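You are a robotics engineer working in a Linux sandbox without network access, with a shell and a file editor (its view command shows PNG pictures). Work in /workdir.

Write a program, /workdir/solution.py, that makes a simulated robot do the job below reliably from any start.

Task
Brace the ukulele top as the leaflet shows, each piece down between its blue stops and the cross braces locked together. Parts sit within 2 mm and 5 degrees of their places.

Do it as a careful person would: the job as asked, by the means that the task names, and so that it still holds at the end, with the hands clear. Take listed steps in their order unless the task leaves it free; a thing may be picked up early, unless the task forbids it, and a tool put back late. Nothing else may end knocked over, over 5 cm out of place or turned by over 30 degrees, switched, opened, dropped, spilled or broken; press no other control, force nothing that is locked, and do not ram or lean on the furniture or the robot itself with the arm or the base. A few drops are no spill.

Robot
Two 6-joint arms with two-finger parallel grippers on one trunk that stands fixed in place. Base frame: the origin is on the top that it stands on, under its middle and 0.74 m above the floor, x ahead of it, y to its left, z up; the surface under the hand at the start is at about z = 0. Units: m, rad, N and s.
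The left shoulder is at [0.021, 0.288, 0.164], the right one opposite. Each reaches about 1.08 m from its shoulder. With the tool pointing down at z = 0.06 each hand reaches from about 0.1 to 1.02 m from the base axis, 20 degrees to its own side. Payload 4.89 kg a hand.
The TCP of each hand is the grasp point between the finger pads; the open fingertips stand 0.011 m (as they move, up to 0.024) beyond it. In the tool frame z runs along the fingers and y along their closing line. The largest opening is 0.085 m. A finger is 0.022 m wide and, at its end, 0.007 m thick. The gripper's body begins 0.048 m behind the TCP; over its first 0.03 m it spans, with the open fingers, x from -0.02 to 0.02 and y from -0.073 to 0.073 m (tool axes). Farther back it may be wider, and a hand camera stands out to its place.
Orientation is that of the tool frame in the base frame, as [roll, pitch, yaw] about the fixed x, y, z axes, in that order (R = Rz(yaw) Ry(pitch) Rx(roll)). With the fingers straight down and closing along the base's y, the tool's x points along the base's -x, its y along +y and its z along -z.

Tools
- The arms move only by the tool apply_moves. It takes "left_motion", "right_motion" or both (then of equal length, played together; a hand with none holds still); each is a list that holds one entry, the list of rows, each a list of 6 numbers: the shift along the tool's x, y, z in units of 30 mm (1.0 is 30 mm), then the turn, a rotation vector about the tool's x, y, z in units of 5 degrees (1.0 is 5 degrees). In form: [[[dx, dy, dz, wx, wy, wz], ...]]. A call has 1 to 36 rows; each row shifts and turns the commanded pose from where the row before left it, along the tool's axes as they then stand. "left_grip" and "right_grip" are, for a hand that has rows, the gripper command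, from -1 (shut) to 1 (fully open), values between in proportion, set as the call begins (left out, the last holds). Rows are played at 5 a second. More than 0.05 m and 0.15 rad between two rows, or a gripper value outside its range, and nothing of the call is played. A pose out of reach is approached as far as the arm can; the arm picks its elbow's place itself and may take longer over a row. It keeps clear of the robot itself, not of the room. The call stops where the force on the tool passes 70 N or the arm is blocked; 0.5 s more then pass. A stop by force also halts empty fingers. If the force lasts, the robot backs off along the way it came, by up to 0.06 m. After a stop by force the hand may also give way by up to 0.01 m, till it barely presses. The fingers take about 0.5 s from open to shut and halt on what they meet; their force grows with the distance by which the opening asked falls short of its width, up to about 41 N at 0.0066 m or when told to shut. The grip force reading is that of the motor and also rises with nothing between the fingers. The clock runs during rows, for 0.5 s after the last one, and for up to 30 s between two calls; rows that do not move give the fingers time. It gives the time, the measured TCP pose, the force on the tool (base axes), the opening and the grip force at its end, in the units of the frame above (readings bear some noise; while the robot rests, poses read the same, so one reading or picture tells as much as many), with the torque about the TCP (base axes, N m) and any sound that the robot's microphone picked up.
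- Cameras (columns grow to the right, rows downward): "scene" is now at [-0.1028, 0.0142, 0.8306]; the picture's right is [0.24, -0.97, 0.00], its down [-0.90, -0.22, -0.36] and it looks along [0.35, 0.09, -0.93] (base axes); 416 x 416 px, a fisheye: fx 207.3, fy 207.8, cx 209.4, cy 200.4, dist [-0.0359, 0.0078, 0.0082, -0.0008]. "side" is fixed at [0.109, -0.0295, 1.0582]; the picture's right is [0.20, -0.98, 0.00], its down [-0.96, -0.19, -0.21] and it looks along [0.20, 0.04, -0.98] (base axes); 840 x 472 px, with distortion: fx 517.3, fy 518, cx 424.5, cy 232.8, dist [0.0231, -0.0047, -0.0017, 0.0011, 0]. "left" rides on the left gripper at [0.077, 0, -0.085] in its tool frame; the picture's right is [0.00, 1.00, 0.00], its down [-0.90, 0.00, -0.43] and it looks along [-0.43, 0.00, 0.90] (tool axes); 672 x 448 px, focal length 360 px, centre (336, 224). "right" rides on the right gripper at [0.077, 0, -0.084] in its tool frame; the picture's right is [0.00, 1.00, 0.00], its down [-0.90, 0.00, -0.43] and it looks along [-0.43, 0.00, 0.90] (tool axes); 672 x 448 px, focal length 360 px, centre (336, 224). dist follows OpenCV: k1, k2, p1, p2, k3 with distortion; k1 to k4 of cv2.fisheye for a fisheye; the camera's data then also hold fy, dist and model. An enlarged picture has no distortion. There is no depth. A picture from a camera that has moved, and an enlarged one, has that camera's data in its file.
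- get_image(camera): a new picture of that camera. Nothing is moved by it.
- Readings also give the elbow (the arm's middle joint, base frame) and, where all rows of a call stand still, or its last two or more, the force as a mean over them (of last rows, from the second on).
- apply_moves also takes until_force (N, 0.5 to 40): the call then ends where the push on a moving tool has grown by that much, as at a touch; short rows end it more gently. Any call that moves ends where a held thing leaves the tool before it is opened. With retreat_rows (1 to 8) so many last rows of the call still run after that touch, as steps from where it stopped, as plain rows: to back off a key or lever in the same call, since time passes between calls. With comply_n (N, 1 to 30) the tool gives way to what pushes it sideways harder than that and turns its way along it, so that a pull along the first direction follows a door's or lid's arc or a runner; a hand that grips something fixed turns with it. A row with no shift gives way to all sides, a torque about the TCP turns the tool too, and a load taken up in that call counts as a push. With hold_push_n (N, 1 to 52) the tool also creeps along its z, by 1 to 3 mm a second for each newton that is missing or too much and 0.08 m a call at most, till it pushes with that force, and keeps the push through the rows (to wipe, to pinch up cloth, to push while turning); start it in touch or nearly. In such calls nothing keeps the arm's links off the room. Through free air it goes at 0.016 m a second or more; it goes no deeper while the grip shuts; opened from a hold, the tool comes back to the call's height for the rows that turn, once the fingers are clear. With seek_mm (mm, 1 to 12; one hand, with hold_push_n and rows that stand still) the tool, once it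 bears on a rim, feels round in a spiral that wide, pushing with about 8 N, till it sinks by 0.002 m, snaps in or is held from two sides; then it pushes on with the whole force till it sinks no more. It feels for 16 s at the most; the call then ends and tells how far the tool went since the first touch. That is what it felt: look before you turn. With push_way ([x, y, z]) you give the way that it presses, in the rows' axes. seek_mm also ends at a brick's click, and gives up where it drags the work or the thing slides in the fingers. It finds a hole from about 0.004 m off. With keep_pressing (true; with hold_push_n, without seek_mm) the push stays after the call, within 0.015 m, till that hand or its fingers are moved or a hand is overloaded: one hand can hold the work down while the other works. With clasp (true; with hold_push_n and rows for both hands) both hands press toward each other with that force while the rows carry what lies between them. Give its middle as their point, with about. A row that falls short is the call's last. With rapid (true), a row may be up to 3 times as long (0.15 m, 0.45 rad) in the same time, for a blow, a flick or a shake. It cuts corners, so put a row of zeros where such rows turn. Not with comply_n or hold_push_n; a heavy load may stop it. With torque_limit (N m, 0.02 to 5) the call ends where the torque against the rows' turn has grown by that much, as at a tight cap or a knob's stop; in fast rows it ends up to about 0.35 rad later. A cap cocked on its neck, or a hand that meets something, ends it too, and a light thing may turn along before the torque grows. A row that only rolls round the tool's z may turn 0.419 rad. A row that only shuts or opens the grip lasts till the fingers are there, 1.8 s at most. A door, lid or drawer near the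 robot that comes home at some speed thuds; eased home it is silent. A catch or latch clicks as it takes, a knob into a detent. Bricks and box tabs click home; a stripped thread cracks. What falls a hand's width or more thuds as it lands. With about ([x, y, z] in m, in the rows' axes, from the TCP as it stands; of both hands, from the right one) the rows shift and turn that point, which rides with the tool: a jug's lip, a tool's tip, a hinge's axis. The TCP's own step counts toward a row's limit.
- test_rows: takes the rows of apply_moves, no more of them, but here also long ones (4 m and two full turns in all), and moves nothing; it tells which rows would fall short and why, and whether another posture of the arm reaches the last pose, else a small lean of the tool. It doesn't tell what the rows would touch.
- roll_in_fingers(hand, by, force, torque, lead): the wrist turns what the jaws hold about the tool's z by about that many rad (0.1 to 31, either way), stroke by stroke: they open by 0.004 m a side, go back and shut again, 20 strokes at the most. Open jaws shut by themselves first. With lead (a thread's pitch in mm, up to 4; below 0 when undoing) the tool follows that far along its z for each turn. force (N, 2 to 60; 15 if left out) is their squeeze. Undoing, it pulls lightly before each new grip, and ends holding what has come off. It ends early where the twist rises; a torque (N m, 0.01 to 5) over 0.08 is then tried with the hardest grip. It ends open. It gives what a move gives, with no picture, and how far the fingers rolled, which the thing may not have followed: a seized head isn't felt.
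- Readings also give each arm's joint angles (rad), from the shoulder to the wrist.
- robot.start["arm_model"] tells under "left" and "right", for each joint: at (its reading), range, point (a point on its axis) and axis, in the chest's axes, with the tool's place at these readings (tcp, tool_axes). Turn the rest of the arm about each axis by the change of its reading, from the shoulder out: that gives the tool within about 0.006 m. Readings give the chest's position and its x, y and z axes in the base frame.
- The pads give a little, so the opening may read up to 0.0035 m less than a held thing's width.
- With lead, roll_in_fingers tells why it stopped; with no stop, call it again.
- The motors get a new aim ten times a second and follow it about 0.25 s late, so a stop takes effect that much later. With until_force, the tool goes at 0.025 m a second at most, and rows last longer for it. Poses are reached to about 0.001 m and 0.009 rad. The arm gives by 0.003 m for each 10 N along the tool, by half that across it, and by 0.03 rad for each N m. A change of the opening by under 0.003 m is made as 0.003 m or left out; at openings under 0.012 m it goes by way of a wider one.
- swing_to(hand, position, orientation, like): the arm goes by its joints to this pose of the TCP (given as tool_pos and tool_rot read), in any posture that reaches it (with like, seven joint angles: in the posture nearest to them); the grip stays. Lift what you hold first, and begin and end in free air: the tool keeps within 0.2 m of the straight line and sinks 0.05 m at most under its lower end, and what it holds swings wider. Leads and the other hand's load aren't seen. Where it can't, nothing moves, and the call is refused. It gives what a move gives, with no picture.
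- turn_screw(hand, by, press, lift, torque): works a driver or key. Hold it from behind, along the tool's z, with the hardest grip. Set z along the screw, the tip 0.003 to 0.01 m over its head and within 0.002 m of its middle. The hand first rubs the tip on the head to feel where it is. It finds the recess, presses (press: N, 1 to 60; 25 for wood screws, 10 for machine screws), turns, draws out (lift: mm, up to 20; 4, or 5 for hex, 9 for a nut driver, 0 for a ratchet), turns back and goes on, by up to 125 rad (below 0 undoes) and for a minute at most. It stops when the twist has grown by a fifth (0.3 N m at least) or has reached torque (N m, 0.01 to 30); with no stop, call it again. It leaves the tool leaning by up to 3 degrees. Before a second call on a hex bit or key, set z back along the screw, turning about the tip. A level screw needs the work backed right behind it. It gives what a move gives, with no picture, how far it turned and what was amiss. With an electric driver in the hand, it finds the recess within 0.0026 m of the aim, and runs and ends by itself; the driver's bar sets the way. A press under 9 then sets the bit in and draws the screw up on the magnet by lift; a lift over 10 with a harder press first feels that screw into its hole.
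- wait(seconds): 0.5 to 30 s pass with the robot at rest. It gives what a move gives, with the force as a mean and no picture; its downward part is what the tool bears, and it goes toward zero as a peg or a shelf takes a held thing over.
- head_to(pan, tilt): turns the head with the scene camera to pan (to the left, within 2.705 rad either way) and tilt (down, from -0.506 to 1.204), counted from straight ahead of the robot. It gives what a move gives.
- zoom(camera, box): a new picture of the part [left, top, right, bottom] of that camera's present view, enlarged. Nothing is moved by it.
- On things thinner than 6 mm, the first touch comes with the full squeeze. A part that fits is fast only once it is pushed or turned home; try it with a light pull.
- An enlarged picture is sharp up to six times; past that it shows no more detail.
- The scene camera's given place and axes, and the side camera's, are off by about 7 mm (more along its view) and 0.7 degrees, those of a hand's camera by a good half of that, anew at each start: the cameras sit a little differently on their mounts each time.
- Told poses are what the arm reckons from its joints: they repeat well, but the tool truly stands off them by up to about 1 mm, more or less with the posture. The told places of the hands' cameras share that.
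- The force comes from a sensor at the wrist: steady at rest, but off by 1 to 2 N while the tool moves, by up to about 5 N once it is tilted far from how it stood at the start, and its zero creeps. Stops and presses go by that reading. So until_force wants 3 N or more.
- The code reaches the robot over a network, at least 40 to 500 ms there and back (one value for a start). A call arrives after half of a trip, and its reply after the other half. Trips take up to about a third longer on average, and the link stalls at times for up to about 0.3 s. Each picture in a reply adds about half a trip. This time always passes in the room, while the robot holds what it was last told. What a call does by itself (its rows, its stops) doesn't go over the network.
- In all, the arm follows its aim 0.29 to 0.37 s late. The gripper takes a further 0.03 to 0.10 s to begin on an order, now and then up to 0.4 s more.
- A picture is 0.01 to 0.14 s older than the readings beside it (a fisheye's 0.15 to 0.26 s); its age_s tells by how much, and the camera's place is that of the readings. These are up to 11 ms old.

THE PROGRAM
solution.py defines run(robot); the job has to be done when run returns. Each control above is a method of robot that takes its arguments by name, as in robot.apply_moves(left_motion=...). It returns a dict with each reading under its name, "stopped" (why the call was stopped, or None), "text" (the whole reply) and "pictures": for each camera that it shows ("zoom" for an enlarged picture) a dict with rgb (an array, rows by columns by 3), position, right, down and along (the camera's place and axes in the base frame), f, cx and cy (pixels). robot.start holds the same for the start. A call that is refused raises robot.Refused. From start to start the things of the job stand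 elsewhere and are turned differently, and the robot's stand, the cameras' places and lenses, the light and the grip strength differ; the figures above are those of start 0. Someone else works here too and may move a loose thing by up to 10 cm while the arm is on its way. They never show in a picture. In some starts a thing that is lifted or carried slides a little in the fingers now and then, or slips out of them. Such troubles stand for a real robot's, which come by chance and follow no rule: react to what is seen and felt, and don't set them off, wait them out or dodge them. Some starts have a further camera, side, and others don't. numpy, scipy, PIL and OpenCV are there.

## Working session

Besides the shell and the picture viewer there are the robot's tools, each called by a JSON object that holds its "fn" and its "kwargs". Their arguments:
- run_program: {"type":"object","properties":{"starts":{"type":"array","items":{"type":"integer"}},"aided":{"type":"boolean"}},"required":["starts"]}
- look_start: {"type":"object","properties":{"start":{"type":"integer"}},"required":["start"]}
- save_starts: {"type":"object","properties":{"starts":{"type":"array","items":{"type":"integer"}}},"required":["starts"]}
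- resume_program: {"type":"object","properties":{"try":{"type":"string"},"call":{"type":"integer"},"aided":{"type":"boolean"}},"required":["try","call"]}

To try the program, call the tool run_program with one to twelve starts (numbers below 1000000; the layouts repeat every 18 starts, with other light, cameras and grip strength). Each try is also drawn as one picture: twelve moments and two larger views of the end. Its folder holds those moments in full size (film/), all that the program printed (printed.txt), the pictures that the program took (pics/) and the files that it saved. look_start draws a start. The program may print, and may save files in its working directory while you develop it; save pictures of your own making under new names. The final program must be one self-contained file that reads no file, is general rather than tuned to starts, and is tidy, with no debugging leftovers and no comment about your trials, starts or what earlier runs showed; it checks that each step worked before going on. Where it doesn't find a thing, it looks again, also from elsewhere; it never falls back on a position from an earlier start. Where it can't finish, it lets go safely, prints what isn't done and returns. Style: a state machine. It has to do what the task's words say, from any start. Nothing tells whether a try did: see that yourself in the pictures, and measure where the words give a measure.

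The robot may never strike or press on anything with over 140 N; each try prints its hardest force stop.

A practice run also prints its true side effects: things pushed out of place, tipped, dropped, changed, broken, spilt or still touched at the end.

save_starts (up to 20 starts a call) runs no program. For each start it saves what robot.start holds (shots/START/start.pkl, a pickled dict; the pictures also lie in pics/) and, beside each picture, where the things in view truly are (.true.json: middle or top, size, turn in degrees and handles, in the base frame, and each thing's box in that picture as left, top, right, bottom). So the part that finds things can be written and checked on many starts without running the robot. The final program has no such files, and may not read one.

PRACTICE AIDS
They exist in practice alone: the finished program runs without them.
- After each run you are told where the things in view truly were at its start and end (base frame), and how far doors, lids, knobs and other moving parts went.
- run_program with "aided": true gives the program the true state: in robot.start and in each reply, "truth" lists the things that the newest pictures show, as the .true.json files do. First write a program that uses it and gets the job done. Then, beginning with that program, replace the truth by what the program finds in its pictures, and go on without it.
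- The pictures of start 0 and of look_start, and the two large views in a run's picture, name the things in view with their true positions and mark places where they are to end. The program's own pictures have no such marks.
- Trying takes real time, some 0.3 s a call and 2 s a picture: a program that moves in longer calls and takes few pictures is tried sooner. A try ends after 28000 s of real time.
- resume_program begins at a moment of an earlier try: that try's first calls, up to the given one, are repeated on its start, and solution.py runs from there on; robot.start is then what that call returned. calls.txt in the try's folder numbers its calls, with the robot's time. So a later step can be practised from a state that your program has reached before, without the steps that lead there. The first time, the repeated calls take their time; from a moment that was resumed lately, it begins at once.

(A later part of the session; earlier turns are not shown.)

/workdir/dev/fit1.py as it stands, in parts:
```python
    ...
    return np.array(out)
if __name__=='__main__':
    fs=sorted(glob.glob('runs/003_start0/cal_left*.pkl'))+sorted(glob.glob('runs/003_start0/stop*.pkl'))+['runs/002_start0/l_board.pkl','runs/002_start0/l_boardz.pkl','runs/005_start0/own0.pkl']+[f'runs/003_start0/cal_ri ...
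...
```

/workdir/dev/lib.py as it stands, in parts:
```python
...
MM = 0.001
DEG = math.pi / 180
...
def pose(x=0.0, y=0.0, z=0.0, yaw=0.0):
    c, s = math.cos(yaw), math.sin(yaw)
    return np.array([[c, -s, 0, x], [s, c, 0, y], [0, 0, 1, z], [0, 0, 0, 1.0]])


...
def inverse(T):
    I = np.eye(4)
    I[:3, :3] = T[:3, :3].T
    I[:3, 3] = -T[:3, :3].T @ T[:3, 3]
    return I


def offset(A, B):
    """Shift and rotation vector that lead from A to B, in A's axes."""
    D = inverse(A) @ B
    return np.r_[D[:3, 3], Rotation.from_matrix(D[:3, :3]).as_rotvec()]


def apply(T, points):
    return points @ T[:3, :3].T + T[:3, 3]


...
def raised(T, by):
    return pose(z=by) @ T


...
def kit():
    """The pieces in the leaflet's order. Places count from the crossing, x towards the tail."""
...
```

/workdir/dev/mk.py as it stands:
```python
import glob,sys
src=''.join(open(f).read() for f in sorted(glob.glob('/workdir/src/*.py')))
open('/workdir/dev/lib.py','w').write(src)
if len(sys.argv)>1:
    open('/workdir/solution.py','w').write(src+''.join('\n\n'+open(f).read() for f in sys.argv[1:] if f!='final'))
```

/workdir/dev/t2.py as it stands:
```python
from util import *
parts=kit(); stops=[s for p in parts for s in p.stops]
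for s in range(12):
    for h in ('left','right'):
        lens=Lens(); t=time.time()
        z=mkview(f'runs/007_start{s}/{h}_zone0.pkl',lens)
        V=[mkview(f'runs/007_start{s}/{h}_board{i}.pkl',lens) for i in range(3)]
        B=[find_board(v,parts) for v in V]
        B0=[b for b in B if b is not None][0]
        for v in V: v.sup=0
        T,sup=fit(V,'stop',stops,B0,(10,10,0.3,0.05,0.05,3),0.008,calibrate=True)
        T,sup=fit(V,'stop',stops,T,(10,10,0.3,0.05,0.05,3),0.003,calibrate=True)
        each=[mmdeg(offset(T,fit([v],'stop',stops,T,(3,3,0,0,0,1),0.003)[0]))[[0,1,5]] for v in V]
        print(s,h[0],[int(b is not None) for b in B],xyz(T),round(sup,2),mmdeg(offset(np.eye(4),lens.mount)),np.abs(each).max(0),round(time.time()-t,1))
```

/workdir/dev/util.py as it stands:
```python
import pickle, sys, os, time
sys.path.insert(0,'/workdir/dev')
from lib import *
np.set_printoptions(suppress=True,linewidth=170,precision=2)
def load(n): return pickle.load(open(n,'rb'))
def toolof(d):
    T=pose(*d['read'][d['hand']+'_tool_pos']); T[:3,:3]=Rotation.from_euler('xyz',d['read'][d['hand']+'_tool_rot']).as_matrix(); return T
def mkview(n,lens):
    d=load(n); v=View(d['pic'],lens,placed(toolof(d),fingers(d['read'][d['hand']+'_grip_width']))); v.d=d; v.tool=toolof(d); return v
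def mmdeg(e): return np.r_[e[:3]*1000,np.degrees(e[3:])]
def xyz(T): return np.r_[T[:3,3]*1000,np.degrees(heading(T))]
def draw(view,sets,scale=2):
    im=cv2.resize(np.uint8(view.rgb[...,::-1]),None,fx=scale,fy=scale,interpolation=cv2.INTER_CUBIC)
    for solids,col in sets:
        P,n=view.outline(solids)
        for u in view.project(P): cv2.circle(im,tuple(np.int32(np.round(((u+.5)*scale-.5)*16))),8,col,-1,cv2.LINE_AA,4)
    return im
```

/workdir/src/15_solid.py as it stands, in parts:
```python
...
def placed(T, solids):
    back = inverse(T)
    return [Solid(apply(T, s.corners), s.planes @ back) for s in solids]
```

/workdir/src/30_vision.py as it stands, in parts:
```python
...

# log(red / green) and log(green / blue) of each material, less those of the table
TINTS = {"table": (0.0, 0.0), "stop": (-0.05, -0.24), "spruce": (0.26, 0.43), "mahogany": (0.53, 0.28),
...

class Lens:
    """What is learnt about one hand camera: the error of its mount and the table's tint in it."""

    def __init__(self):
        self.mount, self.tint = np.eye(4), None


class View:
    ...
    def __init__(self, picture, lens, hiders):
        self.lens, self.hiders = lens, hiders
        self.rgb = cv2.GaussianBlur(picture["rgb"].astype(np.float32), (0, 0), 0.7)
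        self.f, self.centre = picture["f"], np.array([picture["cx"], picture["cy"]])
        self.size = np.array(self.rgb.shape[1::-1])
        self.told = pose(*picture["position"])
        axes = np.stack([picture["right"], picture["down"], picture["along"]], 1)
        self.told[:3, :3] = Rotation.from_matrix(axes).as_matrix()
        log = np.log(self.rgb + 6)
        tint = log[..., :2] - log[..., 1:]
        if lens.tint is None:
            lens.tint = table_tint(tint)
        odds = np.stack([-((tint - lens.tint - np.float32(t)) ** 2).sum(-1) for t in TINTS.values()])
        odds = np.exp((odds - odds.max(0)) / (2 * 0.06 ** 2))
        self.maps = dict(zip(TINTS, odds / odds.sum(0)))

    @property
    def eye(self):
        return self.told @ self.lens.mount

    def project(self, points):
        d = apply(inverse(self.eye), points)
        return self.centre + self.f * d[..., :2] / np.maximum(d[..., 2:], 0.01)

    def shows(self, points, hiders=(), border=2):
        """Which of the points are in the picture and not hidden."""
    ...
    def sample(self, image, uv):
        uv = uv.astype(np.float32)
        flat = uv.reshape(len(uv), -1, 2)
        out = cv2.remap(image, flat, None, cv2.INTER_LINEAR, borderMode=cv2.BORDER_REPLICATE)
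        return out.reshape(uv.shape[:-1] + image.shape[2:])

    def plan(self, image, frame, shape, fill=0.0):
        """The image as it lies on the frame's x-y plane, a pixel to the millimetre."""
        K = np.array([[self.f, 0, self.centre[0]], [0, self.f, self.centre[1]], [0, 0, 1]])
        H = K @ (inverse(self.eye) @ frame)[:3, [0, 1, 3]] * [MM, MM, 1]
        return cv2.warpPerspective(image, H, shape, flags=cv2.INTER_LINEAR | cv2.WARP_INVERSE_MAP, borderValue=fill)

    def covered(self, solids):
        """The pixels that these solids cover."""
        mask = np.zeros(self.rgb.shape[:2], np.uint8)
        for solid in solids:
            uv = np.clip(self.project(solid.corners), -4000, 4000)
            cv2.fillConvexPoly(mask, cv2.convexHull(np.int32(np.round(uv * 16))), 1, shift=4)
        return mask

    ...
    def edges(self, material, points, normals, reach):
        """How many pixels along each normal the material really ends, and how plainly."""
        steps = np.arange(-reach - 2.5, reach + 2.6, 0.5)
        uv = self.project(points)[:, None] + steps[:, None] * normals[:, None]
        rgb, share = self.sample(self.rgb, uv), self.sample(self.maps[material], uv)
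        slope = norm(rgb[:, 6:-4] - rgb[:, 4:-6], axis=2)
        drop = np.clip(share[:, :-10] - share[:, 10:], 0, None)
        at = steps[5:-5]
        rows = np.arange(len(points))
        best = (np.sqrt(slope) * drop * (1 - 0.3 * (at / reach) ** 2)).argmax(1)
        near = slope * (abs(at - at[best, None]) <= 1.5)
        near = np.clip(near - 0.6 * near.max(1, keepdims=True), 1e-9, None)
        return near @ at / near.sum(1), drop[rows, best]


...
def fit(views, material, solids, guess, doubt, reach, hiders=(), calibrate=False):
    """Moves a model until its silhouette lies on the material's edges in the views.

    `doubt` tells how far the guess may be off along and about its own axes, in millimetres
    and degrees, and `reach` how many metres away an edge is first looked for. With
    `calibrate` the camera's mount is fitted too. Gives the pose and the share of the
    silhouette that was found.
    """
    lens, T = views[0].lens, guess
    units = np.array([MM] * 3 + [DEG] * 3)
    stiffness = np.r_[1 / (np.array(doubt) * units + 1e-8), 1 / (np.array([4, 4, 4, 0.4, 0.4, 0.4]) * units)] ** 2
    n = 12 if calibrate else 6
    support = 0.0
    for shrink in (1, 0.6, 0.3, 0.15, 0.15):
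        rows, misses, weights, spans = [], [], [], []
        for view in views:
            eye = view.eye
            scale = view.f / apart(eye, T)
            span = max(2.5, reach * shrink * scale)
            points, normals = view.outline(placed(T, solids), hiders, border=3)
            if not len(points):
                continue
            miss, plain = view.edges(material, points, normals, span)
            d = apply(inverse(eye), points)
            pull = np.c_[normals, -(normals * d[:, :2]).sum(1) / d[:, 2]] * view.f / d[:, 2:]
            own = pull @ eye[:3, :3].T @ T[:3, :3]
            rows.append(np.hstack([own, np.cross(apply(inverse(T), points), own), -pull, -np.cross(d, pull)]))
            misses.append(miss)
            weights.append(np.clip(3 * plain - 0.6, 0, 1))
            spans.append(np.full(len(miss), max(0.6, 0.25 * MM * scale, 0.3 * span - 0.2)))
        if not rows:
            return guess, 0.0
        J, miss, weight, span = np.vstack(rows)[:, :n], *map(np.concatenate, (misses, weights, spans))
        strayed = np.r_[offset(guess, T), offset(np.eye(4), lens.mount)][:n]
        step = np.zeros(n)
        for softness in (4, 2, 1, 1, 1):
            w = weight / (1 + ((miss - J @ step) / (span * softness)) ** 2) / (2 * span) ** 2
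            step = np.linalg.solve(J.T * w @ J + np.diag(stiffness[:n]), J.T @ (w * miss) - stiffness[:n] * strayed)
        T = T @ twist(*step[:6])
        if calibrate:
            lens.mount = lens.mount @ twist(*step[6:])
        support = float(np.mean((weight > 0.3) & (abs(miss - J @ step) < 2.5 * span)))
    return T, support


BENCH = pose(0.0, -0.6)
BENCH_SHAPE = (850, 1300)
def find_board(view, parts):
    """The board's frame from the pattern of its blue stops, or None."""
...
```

```bash
cd /workdir && sed -i 's/np.array(\[4, 4, 4, 0.4, 0.4, 0.4\])/np.array([3, 3, 7, 0.4, 0.4, 0.4])/' src/30_vision.py && cat > src/35_find.py <<'E'
def find_footprints(view, material, size, level):
    """Frames at which a box of this size, standing at this level, fills a patch of the material."""
    length, width = np.round(size[:2] / MM).astype(int)
    share = np.where(view.covered(view.hiders), np.float32(0.4), view.maps[material])
    foot = np.minimum(*(view.plan(share, raised(BENCH, z), BENCH_SHAPE, 0.4) for z in (level, level + size[2])))
    patches = cv2.dilate(np.uint8(foot > 0.5), np.ones((13, 13)))
    _, labels, stats, _ = cv2.connectedComponentsWithStats(patches)
    found = []
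    for label, (left, top, w, h, area) in enumerate(stats):
        if label == 0 or area < 0.7 * (length + 12) * (width + 12) or math.hypot(w, h) < length:
            continue
        side = min(500, int(math.hypot(w, h)) + 16)
        middle = BENCH @ pose((left + w / 2) * MM, (top + h / 2) * MM, level)
        best = (0.45, None)
        for yaw in np.linspace(0, math.pi, max(36, length // 2), endpoint=False):
            frame = middle @ pose(yaw=yaw) @ pose(-side / 2 * MM, -side / 2 * MM)
            warp = (inverse(BENCH) @ frame)[:2, [0, 1, 3]] * [1, 1, 1 / MM]
            patch = cv2.warpAffine(foot, warp, (side, side), flags=cv2.INTER_LINEAR | cv2.WARP_INVERSE_MAP)
            score = box_score(patch, length, width)
            row, column = np.unravel_index(score.argmax(), score.shape)
            if score[row, column] > best[0]:
                best = (score[row, column], frame @ pose(column * MM, row * MM))
        if best[1] is not None:
            found.append(best)
    return [T for _, T in sorted(found, key=lambda f: -f[0])]


def box_score(patch, length, width):
    """For each pixel, how well a rectangle centred there is filled inside and clear outside."""
    def both(image, shift, axis):
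        return np.roll(image, shift, axis), np.roll(image, -shift, axis)

    end = min(16, length // 3)
    inside = np.minimum(cv2.blur(patch, (length - 2, width - 2)),
                        np.minimum(*both(cv2.blur(patch, (end, width - 2)), (length - end) // 2 - 3, 1)))
    sides = np.maximum(*both(cv2.blur(patch, (length, 3)), width // 2 + 4, 0))
    ends = np.maximum(*both(cv2.blur(patch, (5, width)), length // 2 + 6, 1))
    return inside - 0.6 * sides - 0.4 * ends


E
cat > dev/t3.py <<'E'
from util import *
import json
parts=kit(); stops=[s for p in parts for s in p.stops]
def truth(s):
    return {t['name'].replace('ukulele ',''):t for c in ('scene','side') for t in json.load(open(f'shots/{s}/pics/000_{c}.true.json'))['things'] if t['name']!='leaflet'}
def calib(s,h):
    lens=Lens()
    z=mkview(f'runs/007_start{s}/{h}_zone0.pkl',lens)
    V=[mkview(f'runs/007_start{s}/{h}_board{i}.pkl',lens) for i in range(3)]
    T=find_board(V[1],parts)
    T,sup=fit(V,'stop',stops,T,(10,10,0.3,0.05,0.05,3),0.008,calibrate=True)
    T,sup=fit(V,'stop',stops,T,(10,10,0.3,0.05,0.05,3),0.003,calibrate=True)
    return lens,T
if __name__=='__main__':
  for s in range(12):
    tr=truth(s)
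    for h in ('left','right'):
        lens,B=calib(s,h)
        v=mkview(f'runs/007_start{s}/{h}_near.pkl',lens)
        T,sup=fit([v],'stop',stops,B,(3,3,3,0,0,1),0.003)
        out=f'{s}{h[0]} near {mmdeg(offset(B,T))[[0,1,2,5]]} {sup:.2f}'
        t0=time.time()
        for n in ('zone0','zone1','near'):
            v=mkview(f'runs/007_start{s}/{h}_{n}.pkl',lens)
            out+=' |'
            for p in parts:
                if (p.wood=='spruce')!=(h=='right') or p.notch=='down': continue
                sz=p.size.copy()
                if p.wood=='spruce': sz[2]=0.0075
                for T in find_footprints(v,p.wood,sz,p.foot):
                    T,sup=fit([v],p.wood,p.solids,T,(5,5,0,0,0,5),0.004)
                    e=min(norm(np.array(t['centre'][:2])-T[:2,3]) for k,t in tr.items() if k in [q.name for q in parts] and abs(t['size'][0]-p.size[0])<.001)
                    if e>0.0025 or sup<0.75: out+=f' {p.name[:3]}:{e*1000:.1f}/{sup:.2f}'
                    else: out+=' '+p.name[0]
        print(out,round(time.time()-t0,1))
E
python3 dev/mk.py && python3 dev/t3.py
```

```text
0l near [-0.5  -0.95  0.59 -0.06] 1.00 | b bri:296.5/0.58 e end:190.6/0.33 n nec:191.9/0.29 | b e end:192.0/0.52 n nec:193.5/0.13 | b e nec:189.0/0.49 0.6
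0r near [-0.43  0.91  0.2   0.03] 1.00 | str:1.3/0.70 str:254.1/0.89 str:218.3/0.90 | s str:218.9/0.82 | low:2.2/0.70 str:260.2/0.78 str:263.4/0.71 0.9
1l near [ 0.61 -0.5   0.38  0.01] 0.98 | b e end:91.7/0.42 n nec:91.5/0.21 | b e end:94.6/0.54 n nec:89.4/0.24 | b e nec:90.2/0.38 0.5
1r near [-0.86  0.69  0.41  0.03] 0.98 | l low:55.1/0.70 s str:177.1/0.97 str:177.1/0.97 | l low:55.3/0.60 s str:177.4/0.88 str:187.0/0.87 | l str:177.2/0.56 str:177.2/0.57 s 1.1
2l near [-0.74 -2.66  0.25 -0.04] 0.97 | b e end:253.8/0.52 n nec:255.1/0.16 | b e end:249.9/0.30 n nec:253.7/0.34 | b e nec:255.5/0.41 0.5
2r near [-0.06  0.52 -0.03 -0.07] 0.99 | low:1.3/0.67 s str:155.1/0.83 str:166.3/0.97 | l low:3.6/0.90 str:154.9/0.65 str:3.1/1.00 str:167.9/0.88 | l l str:164.3/0.61 str:152.8/0.80 s 1.1
3l near [-0.22 -0.39 -0.18  0.01] 0.98 | b e end:155.9/0.34 n nec:154.6/0.15 | b e end:154.0/0.31 n nec:155.2/0.31 | b e end:154.4/0.08 n nec:156.6/0.27 0.5
3r near [ 0.19 -0.76  0.29  0.06] 0.98 | l str:2.3/0.62 str:118.5/0.97 str:127.0/0.51 | l low:1.1/0.71 s str:146.6/0.88 str:119.4/0.87 | low:0.8/0.67 str:127.5/0.90 str:151.6/0.66 1.0
4l near [-0.43 -1.78  0.64 -0.05] 0.99 | b e end:280.8/0.36 n nec:285.1/0.15 | b e end:279.4/0.26 n nec:284.0/0.35 | b 0.5
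4r near [ 0.12 -1.09 -0.02  0.07] 0.98 | l low:2.3/0.60 s str:192.9/0.96 str:293.2/0.65 | l low:1.2/0.63 s str:322.3/0.56 str:194.4/0.86 | l str:1.9/0.59 str:205.8/0.94 1.1
5l near [0.9  1.42 0.11 0.03] 0.98 | b e | b e end:366.2/0.64 n | b e nec:374.7/0.24 0.4
5r near [-0.49  0.69  0.13 -0.  ] 0.96 | s str:158.5/0.51 str:194.2/0.85 | l l str:3.0/1.00 str:200.2/0.95 str:199.8/0.92 | low:1.0/0.64 str:209.9/0.91 str:192.5/1.00 1.0
6l near [-0.08 -0.52  0.25 -0.01] 0.98 | b e end:87.4/0.19 n | b e end:84.6/0.35 n | b e n 0.5
6r near [-0.3  -1.23 -0.02  0.  ] 0.99 | l low:0.3/0.62 str:164.8/0.60 str:206.8/0.95 | low:2.1/0.50 l str:3.2/0.89 str:164.9/0.50 str:206.9/0.84 | low:3.3/1.00 low:0.6/0.65 str:189.0/0.97 str:258.3/0.67 1.2
7l near [-0.05 -0.74  0.32 -0.04] 0.97 | b bri:358.4/0.60 e end:178.9/0.45 n | b e end:178.2/0.56 n | b e end:178.1/0.13 n nec:174.2/0.48 0.5
7r near [ 0.65 -2.54  0.25  0.1 ] 1.00 | low:112.8/0.33 s str:225.1/0.72 str:225.0/0.65 | l l s str:230.4/0.67 str:230.4/0.67 | low:1.1/0.65 l str:253.2/0.81 str:264.2/0.83 1.1
8l near [-0.14 -0.94  0.54  0.04] 0.97 | b e end:297.9/0.32 n nec:295.5/0.29 | b e end:298.6/0.59 n nec:296.7/0.18 | b e nec:300.6/0.35 0.6
8r near [ 0.07  0.07  0.46 -0.04] 0.99 | str:223.5/0.87 str:185.8/0.72 | str:222.1/0.97 str:185.6/0.85 | l str:244.0/0.53 str:244.1/0.51 1.2
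9l near [ 0.57  1.51  0.13 -0.01] 0.99 | b e end:177.2/0.48 n | b e end:178.8/0.31 n | b e nec:178.0/0.29 0.6
9r near [-0.87  1.78  0.48  0.01] 0.98 | l low:53.4/0.68 s str:234.9/0.95 str:231.3/0.72 | l low:1.4/0.52 s str:235.0/0.77 str:230.0/0.52 | l str:224.6/0.94 str:230.2/0.83 s 1.5
10l near [ 0.43 -1.53  0.57 -0.01] 0.98 | b e end:118.7/0.53 n | b e end:108.8/0.48 | b e nec:113.0/0.46 n 0.5
10r near [0.02 0.02 0.06 0.04] 0.98 | str:1.5/0.62 str:190.0/0.89 | str:1.0/0.59 str:190.7/0.89 str:190.7/0.89 | low:0.9/0.69 low:0.9/0.69 str:190.1/0.81 str:200.9/0.73 s 0.9
11l near [-0.3  -0.85  0.32 -0.06] 0.98 | b e end:71.2/0.55 n | b e end:69.5/0.41 n | b e nec:3.1/0.58 0.5
11r near [ 0.22 -1.03 -0.02  0.07] 0.98 | l low:56.2/0.66 str:143.0/0.50 s str:143.0/0.50 | low:0.6/0.59 l str:142.9/0.51 s str:143.0/0.51 | l str:146.5/0.82 str:154.8/0.87 s 1.2
```

```bash
cd /workdir && cat > dev/t4.py <<'E'
from t3 import *
ims=[]
for s,n in ((0,'zone0'),(8,'zone0'),(10,'zone1'),(10,'near')):
    lens,B=calib(s,'right')
    v=mkview(f'runs/007_start{s}/right_{n}.pkl',lens)
    a=np.uint8(v.rgb[:300,:,::-1]); b=np.uint8(255*np.dstack([v.maps['top'],v.maps['spruce'],v.maps['board']])[:300])
    ims.append(np.hstack([a,b]))
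cv2.imwrite('view/a.png',np.vstack(ims))
E
python3 dev/t4.py
```

```text
(no output)
```

View /workdir/view/a.png

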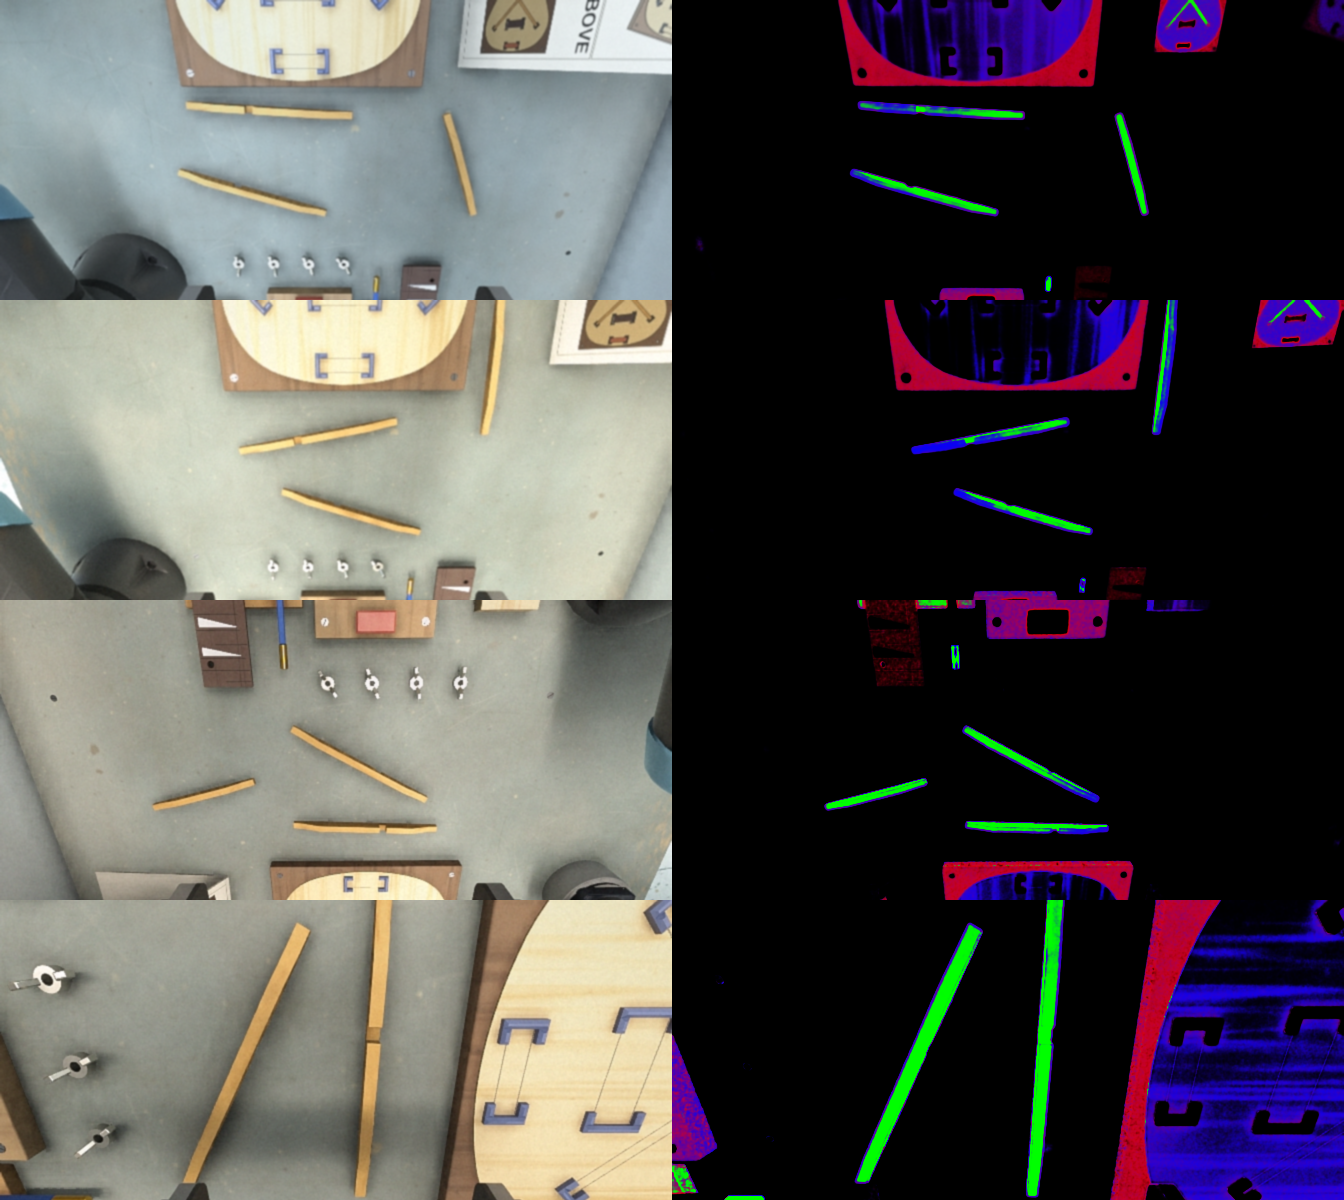

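```bash
cd /workdir && python3 - <<'E'
import re
s=open('src/30_vision.py').read()
a=s.index('# log(red / green)'); b=s.index('class Lens')
s=s[:a]+'''# For each material the hue (degrees) and the strength of its tint against the grey table,
# as the four corners of a window that rises, holds and falls.
TINTS = {"stop": ((-160, -130, -70, -40), (0.02, 0.2, 0.7, 1.0)),
         "spruce": ((36, 49, 80, 100), (0.05, 0.48, 0.8, 1.0)),
         "mahogany": ((14, 22, 34, 42), (0.15, 0.48, 0.8, 1.0)),
         "rosewood": ((-12, 2, 21, 30), (0.04, 0.24, 0.44, 0.54))}


'''+s[b:]
a=s.index('        odds = np.stack'); b=s.index('    @property\n    def eye')
s=s[:a]+'''        red, yellow = np.moveaxis(tint - lens.tint, -1, 0)
        hue, strength = np.arctan2(yellow, red) / DEG, np.hypot(yellow, red)
        self.maps = {name: np.float32(np.interp(hue, hues, (0, 1, 1, 0)) * np.interp(strength, strengths, (0, 1, 1, 0)))
                     for name, (hues, strengths) in TINTS.items()}

'''+s[b:]
s=s.replace("np.clip(3 * plain - 0.6, 0, 1)","np.clip(5 * plain - 0.5, 0, 1)")
open('src/30_vision.py','w').write(s)
s=open('src/35_find.py').read()
s=s.replace('''    patches = cv2.dilate''','''    ground = cv2.morphologyEx(foot, cv2.MORPH_OPEN, np.ones((width + 20, width + 20)))
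    foot = (foot - ground) / (1.05 - ground)
    patches = cv2.dilate''')
s=s.replace("foot > 0.5","foot > 0.45")
open('src/35_find.py','w').write(s)
E
sed -i 's/if e>0.0025 or sup<0.75:/if e>0.004 or sup<0.75:/' dev/t3.py; python3 dev/mk.py && python3 dev/t3.py | sed 's/near \[[^]]*\]//'
```

```text
0l  1.00 | b e end:190.3/0.28 n nec:192.3/0.26 | b e end:189.6/0.39 n nec:193.8/0.18 | b e nec:189.0/0.52 0.5
0r  1.00 | l l str:1.2/0.66 str:218.3/0.90 str:218.3/0.88 str:294.0/0.90 | l l s str:241.8/0.96 str:241.8/0.96 | low:2.3/0.71 str:250.9/0.80 str:218.4/0.85 1.1
1l  0.98 | b e end:86.7/0.32 n nec:91.5/0.15 | b e end:94.4/0.54 n nec:89.4/0.39 | b e nec:83.7/0.52 0.5
1r  1.00 | l l s str:177.2/0.97 str:177.1/0.97 | l l s str:177.5/0.89 str:177.5/0.89 | l str:177.2/0.80 str:177.2/0.80 s 1.3
2l  0.98 | b e end:253.1/0.47 n nec:254.2/0.16 | b e end:253.0/0.32 n nec:253.7/0.21 | b e nec:255.1/0.40 0.5
2r  0.99 | low:1.3/0.70 low:38.7/0.46 s str:155.1/0.80 str:166.2/0.97 | l l s str:155.1/0.89 str:168.1/0.89 | l l str:164.3/0.82 str:152.8/0.80 s 1.4
3l  0.98 | b e end:152.9/0.25 n nec:153.3/0.34 | b e end:155.7/0.34 n nec:155.4/0.32 | b e end:155.0/0.12 n nec:156.6/0.27 0.5
3r  0.99 | l l s str:118.5/0.96 str:127.3/0.86 | low:1.2/0.67 l s str:127.9/0.60 str:128.0/0.60 | low:0.8/0.69 str:127.5/0.92 str:119.0/0.77 1.2
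4l  0.99 | b e end:286.7/0.26 n nec:284.0/0.39 | b e end:287.3/0.47 n nec:284.6/0.28 | b 0.4
4r  0.99 | l l s str:192.8/0.97 str:292.9/0.71 | l l s str:292.8/0.85 str:193.4/0.89 | l s str:203.1/0.94 1.1
5l  0.98 | b e nec:372.6/0.19 | b e n nec:373.0/0.21 | b e nec:374.6/0.25 0.5
5r  0.97 | low:295.6/0.95 l l s str:199.7/0.96 str:199.7/0.96 str:354.7/0.92 | l l s str:199.9/0.91 str:199.8/0.91 | low:1.1/0.64 str:198.7/0.92 str:199.1/0.93 1.2
6l  0.99 | b b e end:87.8/0.21 n nec:92.0/0.36 | b bri:10.7/0.63 e end:94.8/0.44 n nec:90.5/0.16 | b e n 0.5
6r  1.00 | l low:0.6/0.70 low:309.9/0.93 str:159.1/0.57 str:206.8/0.95 | l l s str:163.2/0.84 str:239.3/0.88 | low:0.7/0.66 l str:252.6/0.65 str:189.0/0.97 s 1.3
7l  0.98 | b bri:351.8/0.62 e end:178.7/0.27 n nec:177.1/0.32 | b e end:177.4/0.33 n nec:176.6/0.20 | b e end:181.7/0.28 n nec:178.4/0.34 0.7
7r  1.00 | l l s str:284.3/0.92 str:229.4/0.87 str:239.2/0.88 | l l s str:225.3/0.80 str:225.3/0.80 | low:1.1/0.68 low:1.1/0.68 str:239.0/0.87 str:225.1/0.84 1.7
8l  0.98 | b bri:429.8/0.64 e end:297.2/0.29 n nec:295.8/0.40 | b e end:296.6/0.35 n nec:296.8/0.21 | b e nec:299.5/0.33 0.6
8r  0.99 | l l s str:405.1/0.92 str:244.9/0.94 str:185.9/0.66 | l l str:243.9/0.96 s str:222.1/0.97 | l str:243.7/0.78 str:243.7/0.78 1.0
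9l  0.99 | b e end:177.0/0.40 n nec:176.2/0.22 | b e end:174.9/0.26 n nec:176.1/0.21 | b e nec:177.5/0.28 0.6
9r  0.99 | l low:2.3/0.66 s str:234.9/0.95 str:231.0/0.68 | l l s str:234.8/0.87 str:230.2/0.69 | l str:230.1/0.84 str:230.1/0.84 s 1.1
10l  0.99 | b e end:113.3/0.32 n nec:110.1/0.18 | b bri:590.4/0.49 e end:114.0/0.64 nec:2.9/0.47 nec:115.6/0.26 | b e nec:112.6/0.47 n 0.5
10r  0.99 | l l str:1.9/0.69 str:190.1/0.96 str:190.0/0.96 | l l s | low:1.0/0.69 low:0.9/0.71 str:213.9/0.85 str:190.1/0.79 s 1.3
11l  0.99 | b e end:67.2/0.31 n nec:69.1/0.36 | b e end:68.8/0.28 n nec:67.9/0.17 | b e nec:3.4/0.65 0.5
11r  0.99 | l l low:330.7/0.93 s str:143.0/0.81 str:143.0/0.84 | l l str:142.9/0.83 s str:142.9/0.83 | low:0.5/0.75 str:145.4/0.83 str:143.0/0.86 s 1.2
```

```bash
cd /workdir && python3 - <<'E'
s=open('src/35_find.py').read()
s=s.replace("return inside - 0.6 * sides - 0.4 * ends","return inside - 0.8 * np.maximum(sides, ends)").replace("best = (0.45, None)","best = (0.35, None)")
s=s.replace('''        if best[1] is not None:
            found.append(best)''','''        ends = np.array([[-1, 0, 0], [1, 0, 0]]) * (size[0] / 2 + 0.006)
        if best[1] is not None and view.shows(apply(best[1], ends)).all():
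            found.append(best)''')
open('src/35_find.py','w').write(s)
E
python3 dev/mk.py; cat > dev/t4.py <<'E'
from t3 import *
ims=[]
for s,h,n,k in ((7,'right','near',1),(11,'left','near',5),(10,'left','zone1',5),(6,'right','zone0',1)):
    lens,B=calib(s,h); p=parts[k]
    v=mkview(f'runs/007_start{s}/{h}_{n}.pkl',lens)
    sets=[]
    t=truth(s)[p.name]
    T=pose(*t['centre'][:2],0,t['yaw']*DEG)
    T,sup=fit([v],p.wood,p.solids,T,(5,5,0,0,0,5),0.004); print(sup)
    a=draw(v,[(placed(T,p.solids),(255,255,0))],2)
    c=np.int32(v.project(T[:3,3])*2); x0=np.clip(c[0]-200,0,1344-400); y0=np.clip(c[1]-300,0,896-600)
    b=cv2.resize(np.uint8(255*np.dstack([v.maps[p.wood]]*3)),None,fx=2,fy=2)
    ims.append(np.vstack([a[y0:y0+600,x0:x0+400],b[y0:y0+600,x0:x0+400]]))
cv2.imwrite('view/a.png',np.hstack(ims))
E
python3 dev/t4.py
```

```text
0.6682692307692307
0.6385542168674698
0.8888888888888888
1.0
```

View /workdir/view/a.png

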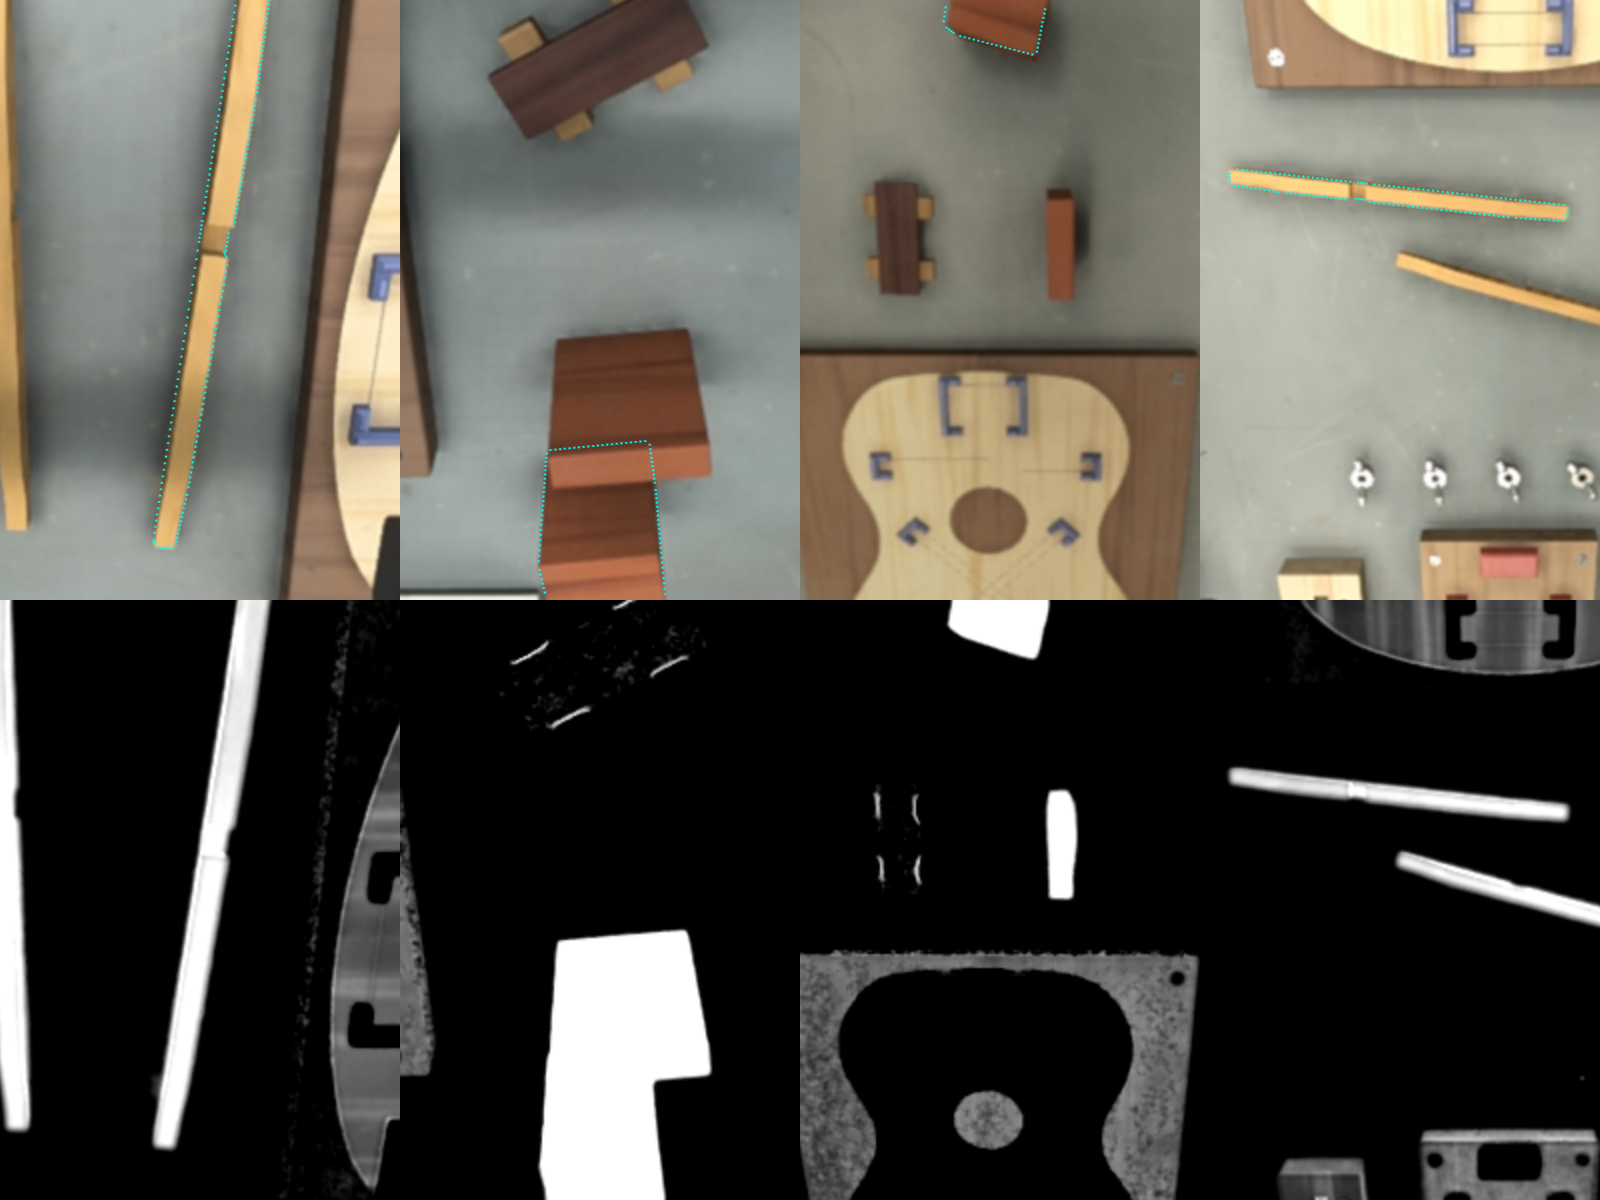

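```bash
cd /workdir && python3 - <<'E'
s=open('src/30_vision.py').read()
s=s.replace("        tint = log[..., :2] - log[..., 1:]\n","        self.tint = tint = log[..., :2] - log[..., 1:]\n")
s=s.replace("rgb, share = self.sample(self.rgb, uv), self.sample(self.maps[material], uv)\n        slope = norm(rgb[:, 6:-4] - rgb[:, 4:-6], axis=2)","tint, share = self.sample(self.tint, uv), self.sample(self.maps[material], uv)\n        slope = norm(tint[:, 7:-3] - tint[:, 3:-7], axis=2)")
open('src/30_vision.py','w').write(s)
E
python3 dev/mk.py && python3 dev/t2.py | cut -c1-130 | head -12; python3 dev/t3.py
```

```text
0 l [1, 1, 1] [318.21  15.76  20.76 -90.02] 1.0 [ 3.1   2.81 -3.81  0.21  0.2  -0.  ] [0.04 0.04 0.01] 0.4
0 r [1, 1, 1] [317.86  17.02  20.79 -90.14] 1.0 [-1.55  0.94 -1.09 -0.26 -0.14 -0.06] [0.03 0.02 0.01] 0.4
1 l [1, 1, 1] [367.36 115.83  20.8  -90.06] 1.0 [ 2.95 -0.14  1.96  0.02  0.11  0.02] [0.21 0.13 0.04] 0.4
1 r [1, 1, 1] [367.34 116.42  20.74 -90.24] 1.0 [-1.89  3.46 -9.9   0.04 -0.19 -0.04] [0.04 0.02 0.03] 0.5
2 l [1, 1, 1] [318.28 115.66  20.82 -90.56] 1.0 [-1.05  0.16  7.33  0.17 -0.49 -0.19] [0.04 0.04 0.01] 0.4
2 r [1, 1, 1] [316.18 116.45  20.76 -89.73] 1.0 [-1.33  2.91 -4.76  0.18 -0.24  0.11] [0.27 0.13 0.01] 0.4
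3 l [1, 1, 1] [367.85  65.95  20.85 -90.05] 1.0 [-0.2  -1.94 10.18  0.31 -0.51 -0.2 ] [0.03 0.06 0.04] 0.4
3 r [1, 1, 1] [367.67  65.    20.81 -89.91] 1.0 [ 3.48  1.15  6.14 -0.    0.01 -0.11] [0.08 0.08 0.02] 0.4
4 l [1, 1, 1] [368.31  65.74  20.83 -90.21] 0.99 [ 0.92 -2.77  4.25 -0.22 -0.37 -0.04] [0.2  0.19 0.06] 0.4
4 r [1, 1, 1] [368.03  65.21  20.75 -89.74] 1.0 [ 1.49  3.08 -6.68 -0.1  -0.16 -0.16] [0.02 0.04 0.03] 0.4
5 l [1, 1, 1] [367.83  66.54  20.76 -89.85] 1.0 [-1.79  3.16 -4.   -0.07  0.06  0.04] [0.07 0.15 0.01] 0.5
5 r [1, 1, 1] [367.65  65.92  20.83 -89.99] 1.0 [-3.28 -3.04 -0.07 -0.1  -0.04  0.04] [0.06 0.19 0.06] 0.4
0l near [ 0.25 -0.11 -0.61 -0.05] 0.99 | b e end:192.9/0.27 n nec:192.7/0.23 | b e end:189.7/0.31 n nec:193.9/0.20 | b e nec:190.8/0.42 0.5
0r near [-1.21  2.03 -0.69 -0.15] 0.81 | l l s str:294.2/0.92 str:261.5/0.90 | l l s | 0.9
1l near [ 1.06 -0.14  0.15 -0.13] 0.88 | b e end:93.1/0.50 n nec:90.6/0.22 | b e end:94.2/0.49 n nec:89.0/0.44 | b e nec:86.5/0.57 0.5
1r near [-1.74  1.32  0.04 -0.07] 0.91 | l l s str:177.0/0.97 | l l s str:177.3/0.97 str:172.2/0.89 | 1.2
2l near [-1.46 -2.72  0.99  0.14] 0.87 | b bri:392.1/0.64 e end:253.7/0.60 n nec:256.5/0.17 | b e end:251.1/0.31 nec:255.6/0.38 | bri:0.8/0.68 end:1.5/0.70 nec:256.2/0.43 0.5
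2r near [-1.41  1.12 -0.94 -0.19] 0.88 | l s str:155.4/0.97 str:165.1/0.97 | l l s str:154.6/0.97 str:165.9/0.95 | l str:153.5/0.97 str:164.4/0.90 str:105.7/0.94 1.2
3l near [-0.01 -0.44 -0.84 -0.18] 0.92 | b e end:155.1/0.31 n nec:153.4/0.36 | b e end:156.5/0.31 n nec:153.6/0.34 | b e end:154.1/0.09 n nec:156.6/0.27 0.5
3r near [-0.23 -0.16 -0.11 -0.03] 0.92 | l l low:320.7/0.90 s str:126.8/0.97 | l l s str:127.4/0.97 str:142.3/0.90 | 1.1
4l near [-0.37 -0.14  0.47 -0.02] 0.76 | b e end:280.9/0.29 n nec:285.0/0.19 | b e end:289.1/0.44 n nec:284.5/0.26 | b 0.4
4r near [-0.35 -0.63 -0.37 -0.06] 0.90 | l l low:376.3/0.92 s | l l s | s 1.0
5l near [ 1.03  0.87 -0.47 -0.09] 0.98 | b e nec:372.9/0.21 | b bri:17.3/0.48 e nec:372.6/0.24 | b e nec:368.7/0.34 0.4
5r near [-2.02  2.18 -1.86 -0.31] 0.66 | low:295.9/0.93 l l s str:200.0/0.94 | l l s str:199.5/0.93 | 1.0
6l near [ 0.09 -0.55 -0.18 -0.15] 0.92 | b b e end:87.8/0.33 n nec:91.6/0.32 | b bri:10.1/0.47 e end:95.3/0.50 n nec:90.7/0.23 | b end:1.7/0.73 n 0.5
6r near [-1.83  0.01 -1.7  -0.06] 0.72 | l l low:310.8/0.90 | l l s | l 1.1
7l near [-0.25  0.15  0.2  -0.04] 0.86 | b bri:354.1/0.58 e end:179.5/0.25 n nec:176.7/0.25 | b e end:175.4/0.35 n nec:177.0/0.36 | b e end:175.8/0.09 n nec:176.1/0.45 0.5
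7r near [-0.14 -1.4  -0.93 -0.03] 0.90 | l l s str:285.4/0.92 | l l s | 1.0
8l near [-0.15 -1.24  0.38 -0.01] 0.96 | b bri:431.7/0.59 e end:300.4/0.46 n nec:296.2/0.32 | b e end:297.9/0.35 nec:1.7/0.73 nec:296.9/0.19 | b e nec:299.4/0.33 0.4
8r near [-1.02  0.92 -0.33  0.05] 0.60 | l l str:405.4/0.92 str:245.0/0.97 | l l str:244.3/0.96 s | 0.9
9l near [ 0.49  1.59  0.07 -0.11] 0.98 | b e end:171.4/0.31 n nec:176.4/0.22 | b e end:179.3/0.32 n nec:175.2/0.34 | b e nec:177.2/0.28 0.4
9r near [-0.84  1.96  0.29  0.1 ] 0.88 | l l low:321.7/0.93 s str:235.2/0.84 | l l s str:235.1/0.92 | s 1.1
10l near [ 0.56 -0.62  0.75 -0.  ] 0.71 | b bri:303.7/0.61 e end:115.2/0.39 n nec:110.2/0.18 | b bri:586.0/0.52 e end:112.3/0.60 nec:1.8/0.28 nec:114.4/0.23 | b end:1.3/0.58 nec:112.3/0.45 nec:5.1/0.38 0.5
10r near [-0.77  0.66 -0.14 -0.16] 0.86 | l l s | l l s | 1.3
11l near [-0.33  0.02  0.51 -0.18] 0.87 | b e end:67.8/0.32 n nec:68.4/0.36 | b e end:70.2/0.41 n nec:67.6/0.19 | b end:1.5/0.72 nec:54.4/0.27 0.4
11r near [-0.32 -0.6  -0.45 -0.05] 0.90 | l l low:331.7/0.93 s str:142.5/0.97 | l l str:142.8/0.97 s str:74.5/0.55 | str:143.6/0.82 1.2
```

```bash
cd /workdir && python3 - <<'E'
s=open('src/30_vision.py').read()
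s=s.replace("        self.tint = tint = log[..., :2] - log[..., 1:]\n","        tint = log[..., :2] - log[..., 1:]\n")
s=s.replace("tint, share = self.sample(self.tint, uv), self.sample(self.maps[material], uv)\n        slope = norm(tint[:, 7:-3] - tint[:, 3:-7], axis=2)","rgb, share = self.sample(self.rgb, uv), self.sample(self.maps[material], uv)\n        slope = norm(rgb[:, 6:-4] - rgb[:, 4:-6], axis=2)")
s=s.replace('''        support = float(np.mean((weight > 0.3) & (abs(miss - J @ step) < 2.5 * span)))
    return T, support
''','''    found = (weight > 0.3) & (abs(miss - J @ step) < np.maximum(2, 1.5 * MM * norm(J[:, :3], axis=1)))
    facing = np.round(np.arctan2(J[:, 1], J[:, 0]) / (math.pi / 2)) % 4
    return T, min(found[facing == side].mean() for side in np.unique(facing))
''').replace("    support = 0.0\n","")
s=s.replace('''Gives the pose and the share of the
    silhouette that was found.''','''Gives the pose and the share of the
    silhouette that was found on its worst side.''')
open('src/30_vision.py','w').write(s)
E
sed -i "s/if e>0.004 or sup<0.75: out+=/if e>0.004 and sup<0.2: pass\n                    elif e>0.004 or sup<0.75: out+=/" dev/t3.py; python3 dev/mk.py && python3 dev/t3.py | sed 's/near \[[^]]*\]//'
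```

```text
0l  1.00 | b e n nec:192.3/0.29 | b e n | b e 0.5
0r  1.00 | l l s | l low:1.9/0.60 s | 0.9
1l  0.96 | b e n nec:91.5/0.21 | b e n nec:89.4/0.29 | b e nec:86.6/0.30 0.5
1r  1.00 | l l s | l l s | 1.2
2l  0.98 | b bri:387.1/0.38 e end:253.1/0.33 n | b e nec:253.7/0.31 | b e 0.4
2r  1.00 | l s | l l s | l 1.2
3l  0.97 | b e n | b e n nec:155.4/0.25 | b e n 0.4
3r  0.96 | l l s | low:1.1/0.60 l s | 1.0
4l  0.98 | b e n | b e n | b 0.4
4r  0.98 | l low:2.2/0.73 s | l l s | s 0.9
5l  0.98 | b e nec:372.6/0.25 | b e nec:373.0/0.20 | b e 0.4
5r  1.00 | l l s | l l s | 1.1
6l  0.97 | b b e n | b e n | b e n 0.5
6r  1.00 | l low:0.6/0.49 | l l s | l 1.1
7l  0.97 | b bri:354.9/0.25 e n nec:177.1/0.39 | b e n | b e n 0.5
7r  1.00 | l l s | l l s | 1.0
8l  0.96 | b bri:429.8/0.38 e n nec:295.5/0.28 | b e n | b e 0.4
8r  0.99 | low:1.0/0.50 l | l l s | 0.9
9l  0.96 | b e n nec:175.2/0.20 | b e n nec:175.1/0.20 | b e 0.4
9r  0.97 | l l s | l l str:2.4/0.00 | s 1.0
10l  0.99 | b bri:305.4/0.50 e n | bri:1.9/0.74 bri:589.4/0.50 e nec:3.4/0.45 nec:115.6/0.20 | b e 0.5
10r  0.99 | l l s | l l s | 1.2
11l  0.99 | b e n | b e n nec:67.9/0.25 | b end:0.6/0.38 0.4
11r  0.97 | l l s | l l s | 1.0
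```

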